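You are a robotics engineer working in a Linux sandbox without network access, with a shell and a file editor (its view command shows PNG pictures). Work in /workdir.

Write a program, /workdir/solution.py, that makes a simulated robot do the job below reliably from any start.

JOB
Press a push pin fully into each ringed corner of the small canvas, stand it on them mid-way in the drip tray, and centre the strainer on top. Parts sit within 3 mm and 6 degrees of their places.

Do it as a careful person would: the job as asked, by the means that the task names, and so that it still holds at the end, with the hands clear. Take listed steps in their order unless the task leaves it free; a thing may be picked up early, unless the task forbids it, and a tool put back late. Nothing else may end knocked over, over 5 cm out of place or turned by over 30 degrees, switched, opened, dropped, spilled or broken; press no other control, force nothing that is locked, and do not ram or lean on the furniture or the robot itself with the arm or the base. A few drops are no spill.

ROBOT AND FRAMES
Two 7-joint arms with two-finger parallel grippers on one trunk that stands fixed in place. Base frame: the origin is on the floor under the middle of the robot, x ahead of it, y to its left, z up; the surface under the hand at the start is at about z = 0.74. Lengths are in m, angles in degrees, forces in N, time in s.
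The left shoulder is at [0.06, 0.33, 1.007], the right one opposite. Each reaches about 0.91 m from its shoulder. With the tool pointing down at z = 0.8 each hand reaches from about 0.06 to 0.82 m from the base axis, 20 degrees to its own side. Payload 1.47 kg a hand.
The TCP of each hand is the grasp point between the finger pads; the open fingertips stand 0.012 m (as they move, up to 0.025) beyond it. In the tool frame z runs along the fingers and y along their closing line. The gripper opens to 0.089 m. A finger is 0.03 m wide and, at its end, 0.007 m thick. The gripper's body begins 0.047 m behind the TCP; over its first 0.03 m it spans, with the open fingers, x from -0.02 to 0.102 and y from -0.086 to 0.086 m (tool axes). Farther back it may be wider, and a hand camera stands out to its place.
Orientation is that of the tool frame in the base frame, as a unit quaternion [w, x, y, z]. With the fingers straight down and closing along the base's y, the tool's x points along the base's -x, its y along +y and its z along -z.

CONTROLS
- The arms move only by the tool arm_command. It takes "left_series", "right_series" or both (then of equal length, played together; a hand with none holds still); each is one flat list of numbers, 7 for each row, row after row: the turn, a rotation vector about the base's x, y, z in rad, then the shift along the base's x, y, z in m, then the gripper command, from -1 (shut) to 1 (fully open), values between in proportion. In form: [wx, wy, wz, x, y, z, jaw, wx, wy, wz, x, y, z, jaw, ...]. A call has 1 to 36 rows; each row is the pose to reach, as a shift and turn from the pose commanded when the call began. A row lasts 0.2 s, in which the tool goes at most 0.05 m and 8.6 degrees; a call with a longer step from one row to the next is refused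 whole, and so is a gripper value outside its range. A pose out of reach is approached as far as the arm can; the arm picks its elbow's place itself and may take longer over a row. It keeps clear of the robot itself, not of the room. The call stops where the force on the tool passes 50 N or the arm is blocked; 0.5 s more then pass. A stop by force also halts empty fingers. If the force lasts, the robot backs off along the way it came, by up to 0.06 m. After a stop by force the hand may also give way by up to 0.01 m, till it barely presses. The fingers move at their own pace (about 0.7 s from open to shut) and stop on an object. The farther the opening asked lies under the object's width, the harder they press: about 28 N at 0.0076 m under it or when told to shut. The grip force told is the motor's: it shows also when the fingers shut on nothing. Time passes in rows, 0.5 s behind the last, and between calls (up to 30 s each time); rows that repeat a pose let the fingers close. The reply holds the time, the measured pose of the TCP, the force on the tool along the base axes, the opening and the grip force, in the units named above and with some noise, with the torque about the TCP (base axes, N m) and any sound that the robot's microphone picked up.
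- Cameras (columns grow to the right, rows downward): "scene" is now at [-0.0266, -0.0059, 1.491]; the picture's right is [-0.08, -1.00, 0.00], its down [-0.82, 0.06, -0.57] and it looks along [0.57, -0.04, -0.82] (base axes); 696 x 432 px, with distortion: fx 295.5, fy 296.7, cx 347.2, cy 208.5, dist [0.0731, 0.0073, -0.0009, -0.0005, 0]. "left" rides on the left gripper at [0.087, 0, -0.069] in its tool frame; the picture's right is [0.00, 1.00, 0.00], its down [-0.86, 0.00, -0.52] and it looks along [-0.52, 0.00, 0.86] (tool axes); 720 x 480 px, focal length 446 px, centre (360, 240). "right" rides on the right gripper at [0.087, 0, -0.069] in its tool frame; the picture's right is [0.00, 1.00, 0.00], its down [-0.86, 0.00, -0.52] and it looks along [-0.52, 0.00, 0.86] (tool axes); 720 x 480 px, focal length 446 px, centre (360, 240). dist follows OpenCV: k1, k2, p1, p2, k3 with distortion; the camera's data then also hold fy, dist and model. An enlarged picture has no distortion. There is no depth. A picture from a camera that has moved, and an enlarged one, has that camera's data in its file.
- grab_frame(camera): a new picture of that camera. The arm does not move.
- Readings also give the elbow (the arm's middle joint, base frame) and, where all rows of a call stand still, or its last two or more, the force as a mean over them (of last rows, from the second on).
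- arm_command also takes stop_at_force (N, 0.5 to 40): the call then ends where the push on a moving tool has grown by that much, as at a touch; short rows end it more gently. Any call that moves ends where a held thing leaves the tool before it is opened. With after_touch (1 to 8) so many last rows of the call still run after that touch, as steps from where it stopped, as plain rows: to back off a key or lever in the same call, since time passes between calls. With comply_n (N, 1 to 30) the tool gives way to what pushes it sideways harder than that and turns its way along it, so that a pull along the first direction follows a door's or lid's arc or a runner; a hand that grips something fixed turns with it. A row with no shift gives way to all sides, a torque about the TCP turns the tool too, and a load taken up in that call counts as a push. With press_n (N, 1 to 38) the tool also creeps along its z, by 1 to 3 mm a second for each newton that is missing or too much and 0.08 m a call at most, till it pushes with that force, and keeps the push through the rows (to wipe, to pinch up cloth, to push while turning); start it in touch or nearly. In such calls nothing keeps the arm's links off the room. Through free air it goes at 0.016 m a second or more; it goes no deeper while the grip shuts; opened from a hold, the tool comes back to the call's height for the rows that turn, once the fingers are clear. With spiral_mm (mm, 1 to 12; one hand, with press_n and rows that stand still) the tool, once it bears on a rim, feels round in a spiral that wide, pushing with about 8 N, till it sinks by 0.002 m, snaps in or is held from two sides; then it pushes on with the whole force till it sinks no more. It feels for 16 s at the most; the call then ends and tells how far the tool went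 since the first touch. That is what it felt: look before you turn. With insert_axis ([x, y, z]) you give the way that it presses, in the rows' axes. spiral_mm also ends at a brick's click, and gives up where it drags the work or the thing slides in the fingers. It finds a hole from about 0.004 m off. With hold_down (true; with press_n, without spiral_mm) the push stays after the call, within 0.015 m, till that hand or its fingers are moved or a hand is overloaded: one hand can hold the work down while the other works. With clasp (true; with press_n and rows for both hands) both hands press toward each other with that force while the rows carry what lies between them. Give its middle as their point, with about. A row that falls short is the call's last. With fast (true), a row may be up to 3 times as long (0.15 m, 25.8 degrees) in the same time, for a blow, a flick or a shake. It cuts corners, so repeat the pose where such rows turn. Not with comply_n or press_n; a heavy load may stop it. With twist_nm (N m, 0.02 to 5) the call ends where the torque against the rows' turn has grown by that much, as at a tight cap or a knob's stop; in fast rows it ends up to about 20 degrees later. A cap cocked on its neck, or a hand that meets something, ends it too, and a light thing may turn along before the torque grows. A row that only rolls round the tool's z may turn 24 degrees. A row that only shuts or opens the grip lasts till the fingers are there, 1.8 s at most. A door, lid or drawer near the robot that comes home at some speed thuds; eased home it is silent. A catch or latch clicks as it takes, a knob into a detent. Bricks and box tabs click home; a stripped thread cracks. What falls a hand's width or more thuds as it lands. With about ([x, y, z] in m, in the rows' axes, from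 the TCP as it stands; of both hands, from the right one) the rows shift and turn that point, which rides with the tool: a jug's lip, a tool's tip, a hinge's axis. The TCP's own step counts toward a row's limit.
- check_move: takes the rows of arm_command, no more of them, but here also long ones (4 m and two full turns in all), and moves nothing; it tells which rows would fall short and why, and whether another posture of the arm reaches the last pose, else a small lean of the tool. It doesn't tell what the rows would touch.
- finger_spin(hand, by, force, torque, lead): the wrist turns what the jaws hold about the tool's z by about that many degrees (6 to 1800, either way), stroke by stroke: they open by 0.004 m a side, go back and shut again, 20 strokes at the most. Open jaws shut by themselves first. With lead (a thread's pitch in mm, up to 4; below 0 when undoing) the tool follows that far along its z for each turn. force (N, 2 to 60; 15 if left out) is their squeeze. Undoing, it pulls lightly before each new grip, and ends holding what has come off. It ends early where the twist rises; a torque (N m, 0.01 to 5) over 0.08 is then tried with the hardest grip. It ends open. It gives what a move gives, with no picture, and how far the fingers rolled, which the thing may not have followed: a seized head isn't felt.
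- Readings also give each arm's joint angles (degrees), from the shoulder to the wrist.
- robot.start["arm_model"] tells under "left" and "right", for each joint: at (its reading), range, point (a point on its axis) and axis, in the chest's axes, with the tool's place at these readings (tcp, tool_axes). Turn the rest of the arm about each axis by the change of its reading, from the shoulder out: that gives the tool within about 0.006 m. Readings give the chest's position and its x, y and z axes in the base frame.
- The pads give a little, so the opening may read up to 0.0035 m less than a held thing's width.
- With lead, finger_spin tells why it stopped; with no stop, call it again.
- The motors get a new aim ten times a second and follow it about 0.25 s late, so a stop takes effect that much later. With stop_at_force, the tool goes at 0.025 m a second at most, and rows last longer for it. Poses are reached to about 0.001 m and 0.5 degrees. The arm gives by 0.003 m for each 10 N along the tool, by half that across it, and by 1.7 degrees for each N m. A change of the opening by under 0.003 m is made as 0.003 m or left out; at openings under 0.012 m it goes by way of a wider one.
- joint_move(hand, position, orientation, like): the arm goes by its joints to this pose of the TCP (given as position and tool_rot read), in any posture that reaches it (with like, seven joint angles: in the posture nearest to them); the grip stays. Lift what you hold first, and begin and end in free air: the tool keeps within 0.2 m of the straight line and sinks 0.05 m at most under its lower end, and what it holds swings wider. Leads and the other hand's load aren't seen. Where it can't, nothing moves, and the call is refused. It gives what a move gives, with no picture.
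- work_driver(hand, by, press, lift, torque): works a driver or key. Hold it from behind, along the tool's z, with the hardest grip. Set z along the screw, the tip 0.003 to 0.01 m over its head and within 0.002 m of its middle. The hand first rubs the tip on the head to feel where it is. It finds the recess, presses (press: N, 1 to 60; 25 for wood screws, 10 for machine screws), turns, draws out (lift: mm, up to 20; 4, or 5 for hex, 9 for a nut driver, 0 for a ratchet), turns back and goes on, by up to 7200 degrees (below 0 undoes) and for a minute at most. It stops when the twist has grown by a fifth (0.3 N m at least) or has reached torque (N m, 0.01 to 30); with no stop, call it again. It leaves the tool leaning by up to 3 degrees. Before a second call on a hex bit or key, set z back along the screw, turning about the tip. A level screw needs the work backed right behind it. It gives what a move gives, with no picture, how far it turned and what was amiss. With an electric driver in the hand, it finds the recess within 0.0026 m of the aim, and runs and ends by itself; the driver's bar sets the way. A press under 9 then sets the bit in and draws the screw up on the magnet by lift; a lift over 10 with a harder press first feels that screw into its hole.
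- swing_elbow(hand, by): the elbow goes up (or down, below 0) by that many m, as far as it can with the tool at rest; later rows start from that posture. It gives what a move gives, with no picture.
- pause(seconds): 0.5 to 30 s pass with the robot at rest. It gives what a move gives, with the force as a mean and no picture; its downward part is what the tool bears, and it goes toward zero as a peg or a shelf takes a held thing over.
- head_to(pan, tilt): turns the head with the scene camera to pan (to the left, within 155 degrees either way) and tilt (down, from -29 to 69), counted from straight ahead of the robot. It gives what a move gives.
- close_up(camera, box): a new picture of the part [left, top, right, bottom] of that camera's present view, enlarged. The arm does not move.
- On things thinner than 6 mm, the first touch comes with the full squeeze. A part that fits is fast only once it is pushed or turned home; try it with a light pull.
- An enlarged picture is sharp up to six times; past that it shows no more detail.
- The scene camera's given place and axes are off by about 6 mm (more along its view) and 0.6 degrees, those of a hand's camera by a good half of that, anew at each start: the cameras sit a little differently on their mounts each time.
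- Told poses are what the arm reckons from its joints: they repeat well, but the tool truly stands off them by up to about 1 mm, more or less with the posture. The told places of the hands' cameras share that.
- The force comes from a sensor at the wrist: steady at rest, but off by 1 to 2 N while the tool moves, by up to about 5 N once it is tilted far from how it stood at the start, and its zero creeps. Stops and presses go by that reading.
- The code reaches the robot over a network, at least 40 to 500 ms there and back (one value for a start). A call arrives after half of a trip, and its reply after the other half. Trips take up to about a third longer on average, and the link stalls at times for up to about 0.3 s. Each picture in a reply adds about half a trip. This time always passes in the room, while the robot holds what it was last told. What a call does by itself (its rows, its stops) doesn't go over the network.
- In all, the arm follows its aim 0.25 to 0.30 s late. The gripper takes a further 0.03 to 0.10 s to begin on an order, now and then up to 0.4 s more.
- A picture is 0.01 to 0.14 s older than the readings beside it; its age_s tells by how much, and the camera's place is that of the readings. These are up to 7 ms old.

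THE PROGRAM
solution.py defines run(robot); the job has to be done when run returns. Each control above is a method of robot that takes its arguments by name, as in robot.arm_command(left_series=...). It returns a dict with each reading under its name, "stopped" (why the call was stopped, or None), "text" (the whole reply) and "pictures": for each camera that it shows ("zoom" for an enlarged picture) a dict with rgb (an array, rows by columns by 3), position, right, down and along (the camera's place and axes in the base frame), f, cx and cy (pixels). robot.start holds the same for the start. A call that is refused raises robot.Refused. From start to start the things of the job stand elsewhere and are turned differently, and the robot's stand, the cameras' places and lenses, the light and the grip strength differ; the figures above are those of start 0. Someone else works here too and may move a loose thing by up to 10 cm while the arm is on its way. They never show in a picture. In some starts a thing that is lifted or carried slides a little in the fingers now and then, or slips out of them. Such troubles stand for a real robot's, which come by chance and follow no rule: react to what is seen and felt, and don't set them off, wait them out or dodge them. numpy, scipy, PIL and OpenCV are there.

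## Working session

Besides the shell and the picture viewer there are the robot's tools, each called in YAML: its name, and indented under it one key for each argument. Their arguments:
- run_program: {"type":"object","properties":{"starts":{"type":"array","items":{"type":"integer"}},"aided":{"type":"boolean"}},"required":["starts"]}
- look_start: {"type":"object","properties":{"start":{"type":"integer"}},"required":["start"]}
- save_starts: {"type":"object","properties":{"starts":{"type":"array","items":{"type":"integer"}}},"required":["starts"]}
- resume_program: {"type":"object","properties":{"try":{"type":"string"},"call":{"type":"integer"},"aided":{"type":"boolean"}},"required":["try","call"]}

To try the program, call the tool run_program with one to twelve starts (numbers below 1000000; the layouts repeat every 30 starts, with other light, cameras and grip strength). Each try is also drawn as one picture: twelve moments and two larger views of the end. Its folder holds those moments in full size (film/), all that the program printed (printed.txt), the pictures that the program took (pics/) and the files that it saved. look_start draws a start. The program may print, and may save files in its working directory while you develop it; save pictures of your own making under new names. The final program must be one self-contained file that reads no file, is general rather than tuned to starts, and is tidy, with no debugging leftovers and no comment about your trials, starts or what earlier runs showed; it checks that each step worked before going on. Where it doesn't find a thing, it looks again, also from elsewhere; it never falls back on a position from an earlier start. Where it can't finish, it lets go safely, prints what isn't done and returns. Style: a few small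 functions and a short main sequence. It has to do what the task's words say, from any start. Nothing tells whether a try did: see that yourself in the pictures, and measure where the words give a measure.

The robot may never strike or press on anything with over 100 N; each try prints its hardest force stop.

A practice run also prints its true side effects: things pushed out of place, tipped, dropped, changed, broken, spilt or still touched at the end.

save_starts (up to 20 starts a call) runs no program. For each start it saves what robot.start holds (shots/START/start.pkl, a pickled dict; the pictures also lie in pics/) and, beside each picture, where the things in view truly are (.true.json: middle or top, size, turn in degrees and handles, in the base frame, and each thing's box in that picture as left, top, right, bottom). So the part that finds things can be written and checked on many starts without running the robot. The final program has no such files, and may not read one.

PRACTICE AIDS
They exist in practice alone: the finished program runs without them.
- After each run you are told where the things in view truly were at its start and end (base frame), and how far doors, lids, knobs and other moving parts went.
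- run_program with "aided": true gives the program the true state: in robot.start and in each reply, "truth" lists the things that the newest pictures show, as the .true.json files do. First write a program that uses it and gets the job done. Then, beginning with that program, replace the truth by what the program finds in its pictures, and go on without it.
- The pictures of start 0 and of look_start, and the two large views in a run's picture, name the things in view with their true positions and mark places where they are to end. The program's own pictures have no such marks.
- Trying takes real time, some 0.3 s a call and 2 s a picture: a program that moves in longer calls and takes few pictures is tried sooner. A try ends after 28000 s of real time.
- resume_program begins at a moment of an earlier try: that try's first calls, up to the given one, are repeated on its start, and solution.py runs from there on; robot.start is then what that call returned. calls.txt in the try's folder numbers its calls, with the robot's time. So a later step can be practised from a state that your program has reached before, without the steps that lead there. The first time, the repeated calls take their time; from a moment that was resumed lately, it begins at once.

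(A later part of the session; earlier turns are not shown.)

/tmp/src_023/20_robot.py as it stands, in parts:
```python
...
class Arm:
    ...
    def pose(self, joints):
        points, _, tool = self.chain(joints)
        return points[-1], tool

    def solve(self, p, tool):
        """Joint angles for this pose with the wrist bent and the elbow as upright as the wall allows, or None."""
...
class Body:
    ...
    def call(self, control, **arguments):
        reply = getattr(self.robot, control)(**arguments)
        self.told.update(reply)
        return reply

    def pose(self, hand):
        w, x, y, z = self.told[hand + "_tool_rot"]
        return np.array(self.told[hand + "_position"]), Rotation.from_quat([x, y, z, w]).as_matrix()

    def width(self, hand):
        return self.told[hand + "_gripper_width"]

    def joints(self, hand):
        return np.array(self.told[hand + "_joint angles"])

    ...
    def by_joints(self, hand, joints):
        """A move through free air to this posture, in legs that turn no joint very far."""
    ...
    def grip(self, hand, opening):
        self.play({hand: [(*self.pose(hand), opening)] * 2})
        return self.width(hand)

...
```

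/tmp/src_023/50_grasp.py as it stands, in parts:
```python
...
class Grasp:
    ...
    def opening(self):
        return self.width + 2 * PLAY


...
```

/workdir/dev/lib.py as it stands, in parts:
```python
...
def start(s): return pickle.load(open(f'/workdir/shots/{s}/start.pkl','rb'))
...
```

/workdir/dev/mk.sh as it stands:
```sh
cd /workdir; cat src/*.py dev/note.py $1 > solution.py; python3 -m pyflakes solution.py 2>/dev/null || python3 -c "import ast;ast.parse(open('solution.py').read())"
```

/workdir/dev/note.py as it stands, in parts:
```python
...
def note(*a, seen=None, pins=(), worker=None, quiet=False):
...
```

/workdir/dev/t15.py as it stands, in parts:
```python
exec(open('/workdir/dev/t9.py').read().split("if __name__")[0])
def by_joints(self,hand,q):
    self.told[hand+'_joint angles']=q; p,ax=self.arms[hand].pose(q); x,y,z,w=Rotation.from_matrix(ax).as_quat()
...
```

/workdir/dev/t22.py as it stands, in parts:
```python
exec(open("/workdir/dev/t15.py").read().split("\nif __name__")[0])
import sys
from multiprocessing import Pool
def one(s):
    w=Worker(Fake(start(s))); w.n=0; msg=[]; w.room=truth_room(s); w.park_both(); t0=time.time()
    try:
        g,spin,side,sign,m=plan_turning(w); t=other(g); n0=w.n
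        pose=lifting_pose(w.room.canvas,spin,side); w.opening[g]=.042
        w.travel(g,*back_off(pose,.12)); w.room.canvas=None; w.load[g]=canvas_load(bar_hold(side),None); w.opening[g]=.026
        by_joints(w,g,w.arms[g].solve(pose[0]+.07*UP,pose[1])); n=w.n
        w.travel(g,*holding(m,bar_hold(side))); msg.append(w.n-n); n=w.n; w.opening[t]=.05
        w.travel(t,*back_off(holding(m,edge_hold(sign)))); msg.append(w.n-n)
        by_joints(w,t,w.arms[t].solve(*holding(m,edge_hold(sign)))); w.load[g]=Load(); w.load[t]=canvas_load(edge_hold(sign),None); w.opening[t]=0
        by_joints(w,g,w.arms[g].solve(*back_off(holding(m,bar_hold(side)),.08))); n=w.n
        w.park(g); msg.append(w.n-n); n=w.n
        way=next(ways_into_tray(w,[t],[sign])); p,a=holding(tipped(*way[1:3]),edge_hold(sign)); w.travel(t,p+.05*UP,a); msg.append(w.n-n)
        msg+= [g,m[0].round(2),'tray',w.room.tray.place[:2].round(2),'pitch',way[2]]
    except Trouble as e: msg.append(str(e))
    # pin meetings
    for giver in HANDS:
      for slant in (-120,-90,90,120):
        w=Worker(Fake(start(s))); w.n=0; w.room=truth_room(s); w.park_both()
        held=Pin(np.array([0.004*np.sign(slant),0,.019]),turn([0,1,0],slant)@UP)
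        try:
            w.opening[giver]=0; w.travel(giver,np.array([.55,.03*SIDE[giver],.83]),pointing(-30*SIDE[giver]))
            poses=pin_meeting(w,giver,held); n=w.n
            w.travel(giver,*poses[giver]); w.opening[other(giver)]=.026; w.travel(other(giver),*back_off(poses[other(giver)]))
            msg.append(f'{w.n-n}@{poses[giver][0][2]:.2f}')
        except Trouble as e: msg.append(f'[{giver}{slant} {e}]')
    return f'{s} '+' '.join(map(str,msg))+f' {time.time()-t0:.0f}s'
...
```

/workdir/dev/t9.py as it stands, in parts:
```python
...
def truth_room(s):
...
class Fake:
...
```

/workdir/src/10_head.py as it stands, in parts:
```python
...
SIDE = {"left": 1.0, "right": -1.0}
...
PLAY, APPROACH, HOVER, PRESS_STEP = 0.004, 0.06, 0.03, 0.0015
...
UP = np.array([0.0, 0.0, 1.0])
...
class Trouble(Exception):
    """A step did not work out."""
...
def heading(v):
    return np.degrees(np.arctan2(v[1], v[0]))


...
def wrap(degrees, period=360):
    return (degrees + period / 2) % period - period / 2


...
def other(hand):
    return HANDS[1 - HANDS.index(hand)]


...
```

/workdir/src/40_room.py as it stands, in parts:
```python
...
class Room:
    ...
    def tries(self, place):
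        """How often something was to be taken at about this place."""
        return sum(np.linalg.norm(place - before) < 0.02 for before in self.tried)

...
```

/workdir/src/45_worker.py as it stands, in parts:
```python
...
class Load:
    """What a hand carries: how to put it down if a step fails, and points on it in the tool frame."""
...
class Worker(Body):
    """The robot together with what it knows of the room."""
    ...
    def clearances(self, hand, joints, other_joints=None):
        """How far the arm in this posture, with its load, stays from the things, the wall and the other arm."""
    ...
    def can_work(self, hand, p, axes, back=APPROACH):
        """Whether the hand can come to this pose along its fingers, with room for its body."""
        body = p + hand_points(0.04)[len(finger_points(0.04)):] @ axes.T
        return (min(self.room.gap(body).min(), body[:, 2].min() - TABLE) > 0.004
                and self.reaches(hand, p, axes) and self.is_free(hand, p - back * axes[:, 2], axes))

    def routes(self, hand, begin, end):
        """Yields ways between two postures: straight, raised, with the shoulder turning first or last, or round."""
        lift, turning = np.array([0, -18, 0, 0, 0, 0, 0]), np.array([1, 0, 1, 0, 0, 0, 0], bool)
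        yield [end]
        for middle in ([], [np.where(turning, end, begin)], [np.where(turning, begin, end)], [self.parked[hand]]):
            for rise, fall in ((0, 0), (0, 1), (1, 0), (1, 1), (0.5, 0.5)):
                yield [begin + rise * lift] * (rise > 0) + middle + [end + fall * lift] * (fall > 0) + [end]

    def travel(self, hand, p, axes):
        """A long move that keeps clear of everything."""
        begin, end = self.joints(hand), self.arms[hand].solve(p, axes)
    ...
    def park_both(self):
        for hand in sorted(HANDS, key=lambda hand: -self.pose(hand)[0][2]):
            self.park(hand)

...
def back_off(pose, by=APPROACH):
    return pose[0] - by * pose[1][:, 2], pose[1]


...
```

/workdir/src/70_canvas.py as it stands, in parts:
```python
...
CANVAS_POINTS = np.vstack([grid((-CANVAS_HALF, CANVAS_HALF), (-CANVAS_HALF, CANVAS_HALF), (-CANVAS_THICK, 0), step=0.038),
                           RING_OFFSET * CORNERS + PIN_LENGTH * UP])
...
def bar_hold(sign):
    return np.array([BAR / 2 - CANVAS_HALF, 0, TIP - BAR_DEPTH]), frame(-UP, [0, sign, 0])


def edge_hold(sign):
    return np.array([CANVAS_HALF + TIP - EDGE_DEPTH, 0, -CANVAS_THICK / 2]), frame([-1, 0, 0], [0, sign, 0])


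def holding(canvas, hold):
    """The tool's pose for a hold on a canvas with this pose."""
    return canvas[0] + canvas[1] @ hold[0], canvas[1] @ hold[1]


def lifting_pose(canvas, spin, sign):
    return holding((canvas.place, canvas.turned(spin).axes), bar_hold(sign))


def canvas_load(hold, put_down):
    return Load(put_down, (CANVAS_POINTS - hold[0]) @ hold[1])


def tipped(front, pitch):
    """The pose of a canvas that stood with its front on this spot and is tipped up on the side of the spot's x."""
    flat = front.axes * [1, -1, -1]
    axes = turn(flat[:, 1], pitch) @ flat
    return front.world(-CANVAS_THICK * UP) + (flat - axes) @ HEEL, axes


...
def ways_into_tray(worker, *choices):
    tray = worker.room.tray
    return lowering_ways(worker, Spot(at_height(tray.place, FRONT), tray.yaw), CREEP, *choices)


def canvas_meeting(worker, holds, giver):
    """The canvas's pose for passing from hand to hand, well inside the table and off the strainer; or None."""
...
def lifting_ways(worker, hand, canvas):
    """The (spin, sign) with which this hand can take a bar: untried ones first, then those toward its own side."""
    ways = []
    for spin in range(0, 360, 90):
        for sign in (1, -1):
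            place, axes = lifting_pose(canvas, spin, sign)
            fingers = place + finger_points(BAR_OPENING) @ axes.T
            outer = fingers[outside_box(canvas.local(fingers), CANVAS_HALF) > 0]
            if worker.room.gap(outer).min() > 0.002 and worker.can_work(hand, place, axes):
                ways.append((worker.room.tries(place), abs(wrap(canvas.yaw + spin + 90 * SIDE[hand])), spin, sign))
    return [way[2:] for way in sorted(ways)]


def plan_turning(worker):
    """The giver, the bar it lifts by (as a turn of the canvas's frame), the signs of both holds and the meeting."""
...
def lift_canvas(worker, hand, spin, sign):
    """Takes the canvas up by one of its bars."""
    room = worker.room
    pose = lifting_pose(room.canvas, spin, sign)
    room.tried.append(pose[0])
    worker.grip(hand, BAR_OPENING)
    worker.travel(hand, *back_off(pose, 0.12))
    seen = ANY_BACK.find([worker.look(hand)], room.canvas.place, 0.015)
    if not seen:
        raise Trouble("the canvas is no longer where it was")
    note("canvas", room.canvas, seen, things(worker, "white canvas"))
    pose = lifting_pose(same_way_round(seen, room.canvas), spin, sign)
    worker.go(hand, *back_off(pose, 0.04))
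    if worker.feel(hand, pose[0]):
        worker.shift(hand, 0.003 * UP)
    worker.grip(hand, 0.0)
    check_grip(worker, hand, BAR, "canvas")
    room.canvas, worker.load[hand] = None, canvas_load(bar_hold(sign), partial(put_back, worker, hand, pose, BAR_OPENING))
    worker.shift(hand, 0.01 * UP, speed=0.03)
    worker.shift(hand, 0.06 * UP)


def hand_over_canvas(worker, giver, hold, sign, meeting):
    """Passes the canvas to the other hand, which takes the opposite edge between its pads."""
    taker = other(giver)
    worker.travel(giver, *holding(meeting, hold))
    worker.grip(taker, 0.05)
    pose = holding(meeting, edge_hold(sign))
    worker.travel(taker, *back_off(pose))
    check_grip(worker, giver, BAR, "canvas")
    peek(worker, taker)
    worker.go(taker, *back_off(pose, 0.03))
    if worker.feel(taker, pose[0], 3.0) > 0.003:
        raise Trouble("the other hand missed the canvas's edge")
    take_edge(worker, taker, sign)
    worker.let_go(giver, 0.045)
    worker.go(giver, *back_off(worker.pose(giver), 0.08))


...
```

```bash
cd /workdir && cat > dev/t23.py <<'EOF'
exec(open("/workdir/dev/t15.py").read().split("\nif __name__")[0])
for s in (0,3,6,8,9,29):
    w=Worker(Fake(start(s))); w.n=0; w.room=truth_room(s); w.park_both(); c=w.room.canvas; w.room.canvas=None
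    print(s,'lifts',[(int(wrap(c.yaw+a)),b,int(heading(lifting_pose(c,a,b)[1][:,0]))) for a,b in lifting_ways(w,'left',c)])
    for sign in (1,-1):
        way=next(ways_into_tray(w,['right'],[sign]),None)
        print('  sign',sign,way and (round(wrap(way[1].yaw)),way[2]),end=' ')
        for side in (1,-1):
            m=canvas_meeting(w,{'left':bar_hold(side),'right':edge_hold(sign)},'left')
            print('| side',side,m and (m[0].round(2),m[1][:,0].round(2),w.arms['left'].solve(*holding(m,bar_hold(side))).round(),w.arms['right'].solve(*holding(m,edge_hold(sign))).round()),end=' ')
        print()
print(w.arms['left'].limits)
EOF
python3 dev/t23.py | sed 's/array//g; s/  */ /g'
```

```text
0 lifts [(-64, -1, -154), (-64, 1, 26), (-154, -1, 116), (-154, 1, -64), (26, -1, -64), (26, 1, 116), (116, -1, 26), (116, 1, -154)]
 sign 1 (135, 43) | side 1 (([ 0.53, -0.03, 0.88]), ([ 0. , -0.71, 0.71]), ([ 22., 21., 0., 119., 69., 45., -32.]), ([ 12., 8., 0., 122., 57., 55., -25.])) | side -1 (([ 0.53, -0.03, 0.88]), ([-0.24, -0.66, 0.71]), ([ 18., 31., 0., 102., 53., 62., 145.]), ([ 20., -2., -0., 136., 70., 35., -16.])) 
 sign -1 (-135, 37) | side 1 (([ 0.53, -0.03, 0.88]), ([ 0.24, -0.66, 0.71]), ([ 30., 14., 0., 129., 91., 27., -32.]), ([ 10., 22., 0., 102., 47., 73., 149.])) | side -1 (([ 0.47, -0.01, 0.97]), ([-0.24, -0.66, 0.71]), ([ 17., 12., 0., 115., 50., 67., 150.]), ([ 42., -21., -15., 142., 48., 33., -169.])) 
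3 lifts [(-90, -1, 180), (-90, 1, 0), (-180, -1, 90), (-180, 1, -90), (0, -1, -90), (0, 1, 89), (90, -1, 0), (90, 1, 180)]
 sign 1 (-180, 43) | side 1 (([0.46, 0.08, 0.88]), ([ 0. , -0.71, 0.71]), ([ 10., 6., 0., 138., 66., 49., -42.]), ([ 30., 3., 0., 129., 65., 43., -19.])) | side -1 (([0.46, 0.08, 0.88]), ([-0.24, -0.66, 0.71]), ([ 8., 17., 0., 123., 51., 64., 135.]), ([ 41., -4., -0., 139., 80., 20., -10.])) 
 sign -1 None | side 1 (([0.46, 0.08, 0.88]), ([ 0.01, -0.75, 0.66]), ([ 24., -3., -0., 151., 120., 23., -78.]), ([ 28., 5., 0., 128., 69., 46., 128.])) | side -1 (([0.46, 0.08, 0.97]), ([-0.24, -0.66, 0.71]), ([ 7., 8., 0., 120., 46., 72., 144.]), ([ 39., -14., -0., 137., 54., 27., -164.])) 
6 lifts [(-123, -1, 147), (-123, 1, -33), (-33, -1, -123), (-33, 1, 57), (147, -1, 56), (147, 1, -123), (57, -1, -33), (57, 1, 147)]
 sign 1 (135, 43) | side 1 (([ 0.53, -0.08, 0.88]), ([ 0. , -0.71, 0.71]), ([ 28., 25., 0., 114., 71., 42., -28.]), ([ 5., 7., 0., 122., 54., 60., -28.])) | side -1 (([ 0.53, -0.08, 0.88]), ([-0.47, -0.58, 0.66]), ([ 25., 30., 0., 107., 71., 46., 123.]), ([ 22., -11., -0., 146., 90., 22., -48.])) 
 sign -1 (-135, 37) | side 1 (([ 0.53, -0.08, 0.88]), ([ 0.24, -0.66, 0.71]), ([ 36., 19., 0., 123., 93., 23., -29.]), ([ 4., 21., 0., 103., 44., 77., 145.])) | side -1 (([ 0.47, -0.02, 0.97]), ([-0.24, -0.66, 0.71]), ([ 18., 13., 0., 114., 51., 66., 151.]), ([ 43., -23., -18., 143., 46., 34., -169.])) 
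8 lifts [(-94, -1, 176), (-94, 1, -4), (-4, -1, -94), (-4, 1, 86), (176, -1, 86), (176, 1, -94), (86, -1, -4), (86, 1, 176)]
 sign 1 (-180, 43) | side 1 (([0.46, 0.04, 0.88]), ([ 0. , -0.71, 0.71]), ([ 16., 8., 0., 137., 70., 46., -40.]), ([ 25., 0., 0., 132., 64., 46., -21.])) | side -1 (([0.46, 0.04, 0.88]), ([-0.24, -0.66, 0.71]), ([ 13., 18., 0., 122., 53., 61., 137.]), ([ 36., -8., -0., 143., 78., 24., -12.])) 
 sign -1 (-90, 37) | side 1 (([0.46, 0.04, 0.88]), ([ 0.24, -0.66, 0.71]), ([ 25., -0., -0., 147., 94., 30., -40.]), ([ 20., 12., 0., 116., 52., 64., 151.])) | side -1 (([0.46, 0.04, 0.97]), ([-0.24, -0.66, 0.71]), ([ 12., 8., 0., 120., 48., 69., 147.]), ([ 34., -18., -0., 140., 55., 31., -168.])) 
9 lifts [(-87, -1, -177), (-87, 1, 3), (-177, -1, 92), (-177, 1, -87), (3, -1, -87), (3, 1, 93), (93, -1, 2), (93, 1, -177)]
 sign 1 (-180, 43) | side 1 (([0.56, 0.08, 0.88]), ([ 0. , -0.71, 0.71]), ([ 7., 21., 0., 118., 60., 54., -36.]), ([ 24., 19., 0., 109., 59., 49., -16.])) | side -1 (([0.56, 0.08, 0.88]), ([-0.24, -0.66, 0.71]), ([ 5., 33., 0., 99., 47., 70., 140.]), ([ 32., 10., 0., 122., 71., 27., -8.])) 
 sign -1 (-180, 53) | side 1 (([0.56, 0.08, 0.88]), ([ 0.24, -0.66, 0.71]), ([ 13., 13., 0., 131., 80., 37., -35.]), ([ 19., 32., 0., 87., 49., 70., 158.])) | side -1 (([0.48, 0.02, 0.97]), ([-0.24, -0.66, 0.71]), ([ 13., 13., 0., 114., 49., 69., 148.]), ([ 41., -17., -11., 139., 51., 32., -169.])) 
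29 lifts [(-68, -1, -158), (-68, 1, 21), (-158, -1, 112), (-158, 1, -68), (22, -1, -68), (22, 1, 112), (112, -1, 22), (112, 1, -158)]
 sign 1 (135, 43) | side 1 (([ 0.6 , -0.09, 0.88]), ([ 0. , -0.71, 0.71]), ([ 24., 35., 0., 98., 64., 46., -22.]), ([ 3., 20., 0., 106., 52., 63., -25.])) | side -1 (([ 0.6 , -0.09, 0.88]), ([-0.24, -0.66, 0.71]), ([ 20., 47., 1., 76., 50., 67., 155.]), ([ 9., 8., 0., 124., 64., 44., -18.])) 
 sign -1 (-135, 37) | side 1 (([ 0.6 , -0.09, 0.88]), ([ 0.24, -0.66, 0.71]), ([ 31., 28., 0., 110., 82., 26., -20.]), ([ 2., 35., 0., 82., 43., 83., 149.])) | side -1 (([0.45, 0. , 0.97]), ([-0.24, -0.66, 0.71]), ([ 17., 9., 0., 119., 51., 66., 149.]), ([ 35., -24., -7., 145., 51., 33., -169.])) 
[[-169. -110. -169. 3. -169. -89. -169.]
 [ 169. 112. 169. 175. 169. 172. 169.]]
```

```bash
cd /workdir && python3 - <<'EOF'
def sub(f, a, b):
    s = open(f).read(); assert s.count(a) == 1, (f, a, s.count(a)); open(f, 'w').write(s.replace(a, b))
f='/workdir/src/70_canvas.py'
sub(f, '''    """The (spin, sign) with which this hand can take a bar: untried ones first, then those toward its own side."""''',
 '''    """The (spin, sign) with which this hand can take a bar: untried ones first, then those that need least turning."""''')
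sub(f, '''worker.can_work(hand, place, axes):
                ways.append((worker.room.tries(place), abs(wrap(canvas.yaw + spin + 90 * SIDE[hand])), spin, sign))
    return [way[2:] for way in sorted(ways)]''', '''worker.can_work(hand, place, axes, 2 * APPROACH):
                turning = abs(wrap(canvas.yaw + spin + 90 * SIDE[hand])) - 90 * sign * SIDE[hand]
                ways.append((worker.room.tries(place), turning, spin, sign))
    return [way[2:] for way in sorted(ways)]''')
sub(f, "back_off(pose, 0.12))", "back_off(pose, 2 * APPROACH))")
f='/workdir/src/45_worker.py'
sub(f, '''                yield [begin + rise * lift] * (rise > 0) + middle + [end + fall * lift] * (fall > 0) + [end]
''', '''                yield [begin + rise * lift] * (rise > 0) + middle + [end + fall * lift] * (fall > 0) + [end]
        for detour in np.random.default_rng(0).normal(0, [12, 12, 0, 15, 30, 20, 40], (150, 7)):
            yield [np.clip((begin + end) / 2 + detour, *self.arms[hand].limits), end]
''')
EOF
OMP_NUM_THREADS=1 OPENBLAS_NUM_THREADS=1 python3 dev/t22.py | sed 's/2@0.86/./g'
```

```text
multiprocessing.pool.RemoteTraceback: 
"""
Traceback (most recent call last):
  File "/workdir/dev/t22.py", line 14, in one
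    by_joints(w,g,w.arms[g].solve(*back_off(holding(m,bar_hold(side)),.08))); n=w.n
    ~~~~~~~~~^^^^^^^^^^^^^^^^^^^^^^^^^^^^^^^^^^^^^^^^^^^^^^^^^^^^^^^^^^^^^^^
  File "<string>", line 3, in by_joints
  File "/workdir/src/20_robot.py", line 67, in pose
    points, _, tool = self.chain(joints)
                      ~~~~~~~~~~^^^^^^^^
  File "/workdir/src/20_robot.py", line 58, in chain
    turns = Rotation.from_rotvec(self.joint_axes * np.radians(joints - self.zero)[:, None]).as_matrix()
                                                              ~~~~~~~^~~~~~~~~~~
TypeError: unsupported operand type(s) for -: 'NoneType' and 'float'
"""

The above exception was the direct cause of the following exception:

Traceback (most recent call last):
  File "/workdir/dev/t22.py", line 32, in <module>
    for r in p.map(one,range(30)): print(r)
             ~~~~~^^^^^^^^^^^^^^^
TypeError: unsupported operand type(s) for -: 'NoneType' and 'float'
```

```bash
cd /workdir && sed -i 's/worker.go(giver, \*back_off(worker.pose(giver), 0.08))/worker.go(giver, *back_off(worker.pose(giver)))/' src/70_canvas.py && sed -i 's/bar_hold(side)),.08)/bar_hold(side)))/' dev/t22.py && OMP_NUM_THREADS=1 OPENBLAS_NUM_THREADS=1 python3 dev/t22.py | sed 's/2@0.86/./g'
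```

```text
0 1 1 1 1 left [ 0.53 -0.03  0.88] tray [ 0.68 -0.04] pitch 37 . . . . . . . . 1s
1 1 1 1 2 left [0.46 0.12 0.88] tray [0.6  0.15] pitch 37 . . . . . 3@0.86 . . 3s
2 1 1 1 2 left [0.56 0.04 0.88] tray [0.7  0.05] pitch 37 . . . . . . . . 1s
3 1 1 1 2 left [0.46 0.08 0.88] tray [0.6 0.1] pitch 43 . . . . . . . . 1s
4 1 1 1 2 left [0.52 0.06 0.88] tray [ 0.68 -0.04] pitch 43 . . . . . . . . 1s
5 1 1 1 2 left [0.51 0.08 0.88] tray [0.66 0.1 ] pitch 39 . . . . . . . . 1s
6 1 1 1 1 left [ 0.53 -0.08  0.88] tray [ 0.68 -0.11] pitch 37 . . . . . . . . 1s
7 1 1 1 2 left [0.55 0.1  0.88] tray [0.7 0.1] pitch 37 . . . . . . . . 2s
8 1 1 1 2 left [0.46 0.04 0.88] tray [0.6  0.05] pitch 37 . . . . . . . . 2s
9 1 1 1 2 left [0.56 0.08 0.88] tray [0.7 0.1] pitch 43 . . . . . . . . 2s
10 1 1 1 2 left [0.46 0.04 0.88] tray [0.6  0.05] pitch 37 . . . . . . . . 2s
11 1 1 1 2 left [0.42 0.06 0.88] tray [0.56 0.1 ] pitch 37 . . . . . . . . 2s
12 2 1 1 2 left [0.51 0.04 0.88] tray [0.66 0.05] pitch 43 . . . . . . . . 1s
13 1 1 1 2 left [0.46 0.04 0.88] tray [0.6  0.05] pitch 37 . . . . . . . . 1s
14 1 1 1 2 left [ 0.52 -0.02  0.88] tray [ 0.68 -0.11] pitch 43 . . . . . . . . 1s
15 1 1 1 1 left [ 0.53 -0.03  0.88] tray [ 0.68 -0.04] pitch 37 . . . . . . . . 1s
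16 1 1 1 2 left [0.5  0.08 0.88] tray [0.66 0.1 ] pitch 37 . . . . . . . . 1s
17 1 1 1 2 left [0.51 0.08 0.88] tray [0.66 0.1 ] pitch 43 . . . . . . . . 1s
18 1 1 1 2 left [0.46 0.04 0.88] tray [0.6  0.05] pitch 37 . . . . . . . . 1s
19 1 1 1 2 left [0.56 0.08 0.88] tray [0.7 0.1] pitch 43 . . . . . . . . 1s
20 1 1 1 2 left [ 0.52 -0.03  0.88] tray [ 0.68 -0.11] pitch 43 . . . . . . . . 1s
21 1 1 1 1 left [0.55 0.07 0.88] tray [ 0.68 -0.04] pitch 37 . . . . . . . . 1s
22 1 1 1 2 left [0.46 0.08 0.88] tray [0.6 0.1] pitch 43 . . . . . . . . 1s
23 1 1 1 2 left [0.56 0.04 0.88] tray [0.7  0.05] pitch 37 . . . . . . . . 1s
24 1 1 1 1 left [ 0.57 -0.    0.88] tray [ 0.68 -0.11] pitch 37 . . . . . . . . 1s
25 1 1 1 2 left [0.46 0.08 0.88] tray [0.6 0.1] pitch 37 . . . . . . . . 2s
26 1 1 1 2 left [0.46 0.08 0.88] tray [0.6 0.1] pitch 37 . . . . . . . . 1s
27 1 1 1 2 left [ 0.53 -0.08  0.88] tray [ 0.68 -0.11] pitch 43 . . . . . . . . 1s
28 1 1 1 2 left [0.55 0.08 0.88] tray [0.7 0.1] pitch 37 . . . . . . . . 2s
29 1 1 1 1 left [ 0.6  -0.09  0.88] tray [ 0.75 -0.11] pitch 37 . . . . . . . . 2s
```

```bash
cd /workdir && python3 - <<'EOF'
def sub(f, a, b):
    s = open(f).read(); assert s.count(a) == 1, (f, a, s.count(a)); open(f, 'w').write(s.replace(a, b))
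f='/workdir/src/45_worker.py'
sub(f, '''        yield [end]
        for middle in''', '''        yield [end]
        for rise in (0.1, 0.2, 0.35):
            yield [(begin + end) / 2 + rise * lift, end]
        for middle in''')
sub('/workdir/dev/t22.py', "msg+= [g,", "msg+= ['zmax',round(max(Z[-3:]),2),g,")
sub('/workdir/dev/t22.py', "def one(s):", "Z=[]\ndef bj(self,hand,q):\n    q0=self.joints(hand); Z.append(max(self.arms[hand].pose(j)[0][2] for j in np.linspace(q0,q,8)) if len(self.load[hand].points) else 0); by_joints(self,hand,q)\nWorker.by_joints=bj\ndef one(s):")
EOF
OMP_NUM_THREADS=1 OPENBLAS_NUM_THREADS=1 python3 dev/t22.py | sed 's/2@0.86/./g' | cut -c1-24 | paste - - -
cat > dev/f8.py <<'EOF'
MAXT = 22
_travel = Worker.travel
_F = []
def _dropping(self, hand, p, axes):
    load = self.load[hand]
    if _F and len(load.points) == len(CANVAS_POINTS) and self.width(hand) < 0.021:
        f = _F.pop(0)
        begin, end = self.joints(hand), self.arms[hand].solve(p, axes)
        mid = begin + f * (end - begin) + np.array([0, -18, 0, 0, 0, 0, 0]) * 0.2 * (1 - abs(2 * f - 1))
        if f > 0: self.by_joints(hand, mid)
        self.grip(hand, 0.05); self.load[hand] = Load()
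        self.call('pause', seconds=1.0)
        note('DROP', f, self.pose(hand)[0])
        raise Trouble('dev drop')
    return _travel(self, hand, p, axes)
Worker.travel = _dropping
_run = run
def run(robot):
    rng = np.random.default_rng(int(abs(robot.start['left_position'][0] * 1e6)) + int(_time.time()))
    _F.extend([float(rng.choice([0, .1, .2])), float(rng.choice([.3, .4, .5, .6])), float(rng.choice([.7, .8, .9]))])
    _run(robot)
EOF
sh dev/mk.sh dev/f8.py
```

```text
0 1 1 1 1 zmax 0.94 left	1 1 1 1 2 zmax 0.94 left	2 1 1 1 2 zmax 0.94 left
3 1 1 1 2 zmax 1.13 left	4 1 1 1 2 zmax 1.12 left	5 1 1 1 2 zmax 0.94 left
6 1 1 1 1 zmax 0.94 left	7 1 1 1 2 zmax 0.94 left	8 1 1 1 2 zmax 0.94 left
9 1 1 1 2 zmax 1.15 left	10 1 1 1 2 zmax 0.94 lef	11 1 1 1 2 zmax 0.94 lef
12 2 1 1 2 zmax 1.1 left	13 1 1 1 2 zmax 0.94 lef	14 1 1 1 2 zmax 1.12 lef
15 1 1 1 1 zmax 0.94 lef	16 1 1 1 2 zmax 0.94 lef	17 1 1 1 2 zmax 1.14 lef
18 1 1 1 2 zmax 0.94 lef	19 1 1 1 2 zmax 1.15 lef	20 1 1 1 2 zmax 1.12 lef
21 1 1 1 1 zmax 0.95 lef	22 1 1 1 2 zmax 1.13 lef	23 1 1 1 2 zmax 0.94 lef
24 1 1 1 1 zmax 0.94 lef	25 1 1 1 2 zmax 0.94 lef	26 1 1 1 2 zmax 0.94 lef
27 1 1 1 2 zmax 1.12 lef	28 1 1 1 2 zmax 0.94 lef	29 1 1 1 1 zmax 0.94 lef
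```

```bash
cd /workdir && cat > dev/t24.py <<'EOF'
exec(open("/workdir/dev/t15.py").read().split("\nif __name__")[0])
for s in (3,14):
    w=Worker(Fake(start(s))); w.n=0; w.room=truth_room(s); w.park_both()
    g,spin,side,sign,m=plan_turning(w); t=other(g); w.room.canvas=None
    b=w.arms[t].solve(*holding(m,edge_hold(sign))); by_joints(w,t,b); w.load[t]=canvas_load(edge_hold(sign),None); w.opening[t]=0
    way=next(ways_into_tray(w,[t],[sign])); p,a=holding(tipped(*way[1:3]),edge_hold(sign)); e=w.arms[t].solve(p+.05*UP,a)
    print(b.round(),e.round(),w.arms[t].limits[:,4:])
    for j in np.linspace(b,e,10): p,a=w.arms[t].pose(j); print(p,a[:,2],w.clearances(t,j))
EOF
python3 dev/t24.py
```

```text
[ 30.   3.   0. 129.  65.  43. -19.] [ 46.  27.  -0. 101. -67.  35.   8.] [[-169.  -89. -169.]
 [ 169.  172.  169.]]
[0.4571 0.0138 0.9313] [-0.      0.7071 -0.7071] [0.0549 0.345  0.2848 0.2485 0.5186]
[0.4578 0.0122 0.914 ] [-0.0369  0.5788 -0.8146] [0.0169 0.3523 0.2902 0.2507 0.5009]
[0.4647 0.0097 0.9005] [-0.0301  0.4367 -0.8991] [-0.0126  0.3642  0.2918  0.2523  0.4745]
[0.477  0.0083 0.8913] [ 0.0188  0.2944 -0.9555] [-0.0321  0.3766  0.284   0.2533  0.4403]
[0.4936 0.0101 0.8866] [ 0.1043  0.1646 -0.9808] [-0.0408  0.3862  0.2622  0.2532  0.4061]
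[0.5127 0.0166 0.8864] [ 0.2182  0.0588 -0.9741] [-0.0407  0.3786  0.2281  0.2518  0.3731]
[0.5326 0.0289 0.8902] [ 0.3498 -0.0144 -0.9367] [-0.0314  0.3521  0.1955  0.2489  0.3425]
[0.5513 0.0474 0.8973] [ 0.4871 -0.0494 -0.8719] [-0.0128  0.3238  0.1662  0.2443  0.3153]
[0.5668 0.072  0.9067] [ 0.6181 -0.0442 -0.7849] [0.0121 0.2969 0.1418 0.2379 0.292 ]
[0.5777 0.102  0.9171] [ 0.7314  0.     -0.682 ] [0.0388 0.272  0.1239 0.2299 0.273 ]
[ 14.   8.   0. 122.  58.  54. -24.] [ 35.  32.  -0.  91. -55.  62.  20.] [[-169.  -89. -169.]
 [ 169.  172.  169.]]
[ 0.5213 -0.0815  0.9313] [-0.      0.7071 -0.7071] [0.0549 0.4403 0.3624 0.2348 0.6091]
[ 0.514  -0.0813  0.9117] [-0.0883  0.5811 -0.809 ] [0.019  0.4476 0.3881 0.2336 0.5886]
[ 0.5124 -0.0862  0.8944] [-0.1388  0.4261 -0.894 ] [-0.0119  0.4661  0.3912  0.2321  0.567 ]
[ 0.5173 -0.0944  0.8809] [-0.1475  0.253  -0.9561] [-0.0353  0.4923  0.3918  0.2318  0.5327]
[ 0.529  -0.1036  0.872 ] [-0.1136  0.0739 -0.9908] [-0.0492  0.5223  0.3736  0.2333  0.4971]
[ 0.5472 -0.1115  0.8687] [-0.0393 -0.0989 -0.9943] [-0.0531  0.5171  0.3442  0.2368  0.4618]
[ 0.571  -0.1159  0.8714] [ 0.07   -0.2537 -0.9648] [-0.0469  0.5036  0.311   0.2351  0.4274]
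[ 0.5987 -0.1146  0.8806] [ 0.2062 -0.3801 -0.9017] [-0.0282  0.4848  0.279   0.2329  0.3945]
[ 0.6284 -0.1059  0.896 ] [ 0.3592 -0.4698 -0.8064] [0.0018 0.4623 0.249  0.2311 0.3634]
[ 0.6577 -0.0887  0.9171] [ 0.5171 -0.5171 -0.682 ] [0.0388 0.4353 0.2215 0.2299 0.3344]
```

```bash
cd /workdir && sed -i 's/for rise in (0.1, 0.2, 0.35):/for rise in (0.1, 0.2, 0.35, 0.5, 0.7):/' src/45_worker.py && OMP_NUM_THREADS=1 OPENBLAS_NUM_THREADS=1 python3 dev/t22.py | sed 's/2@0.86/./g' | cut -c1-21 | paste - - - - - ; python3 - <<'EOF'
s=open('/workdir/dev/f8.py').read()
s=s.replace("""        mid = begin + f * (end - begin) + np.array([0, -18, 0, 0, 0, 0, 0]) * 0.2 * (1 - abs(2 * f - 1))
        if f > 0: self.by_joints(hand, mid)
""","""        route = [begin]; self.by_joints = lambda h, j: route.append(j); self.is_at = lambda *a: True
        try: _travel(self, hand, p, axes)
        finally: del self.by_joints, self.is_at
        k, r = divmod(f * (len(route) - 1), 1); k = int(k)
        for j in route[1:k + 1]: self.by_joints(hand, j)
        if r > 0: self.by_joints(hand, route[k] + r * (route[k + 1] - route[k]))
""")
open('/workdir/dev/f8.py','w').write(s)
EOF
sh dev/mk.sh dev/f8.py
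```

```text
0 1 1 1 1 zmax 0.94 l	1 1 1 1 2 zmax 0.94 l	2 1 1 1 2 zmax 0.94 l	3 1 1 1 2 zmax 0.98 l	4 1 1 1 2 zmax 1.0 le
5 1 1 1 2 zmax 0.94 l	6 1 1 1 1 zmax 0.94 l	7 1 1 1 2 zmax 0.94 l	8 1 1 1 2 zmax 0.94 l	9 1 1 1 2 zmax 0.99 l
10 1 1 1 2 zmax 0.94 	11 1 1 1 2 zmax 0.94 	12 2 1 1 2 zmax 1.01 	13 1 1 1 2 zmax 0.94 	14 1 1 1 2 zmax 0.99 
15 1 1 1 1 zmax 0.94 	16 1 1 1 2 zmax 0.94 	17 1 1 1 2 zmax 0.98 	18 1 1 1 2 zmax 0.94 	19 1 1 1 2 zmax 0.99 
20 1 1 1 2 zmax 0.99 	21 1 1 1 1 zmax 0.95 	22 1 1 1 2 zmax 0.98 	23 1 1 1 2 zmax 0.94 	24 1 1 1 1 zmax 0.94 
25 1 1 1 2 zmax 0.94 	26 1 1 1 2 zmax 0.94 	27 1 1 1 2 zmax 0.98 	28 1 1 1 2 zmax 0.94 	29 1 1 1 1 zmax 0.94 
```

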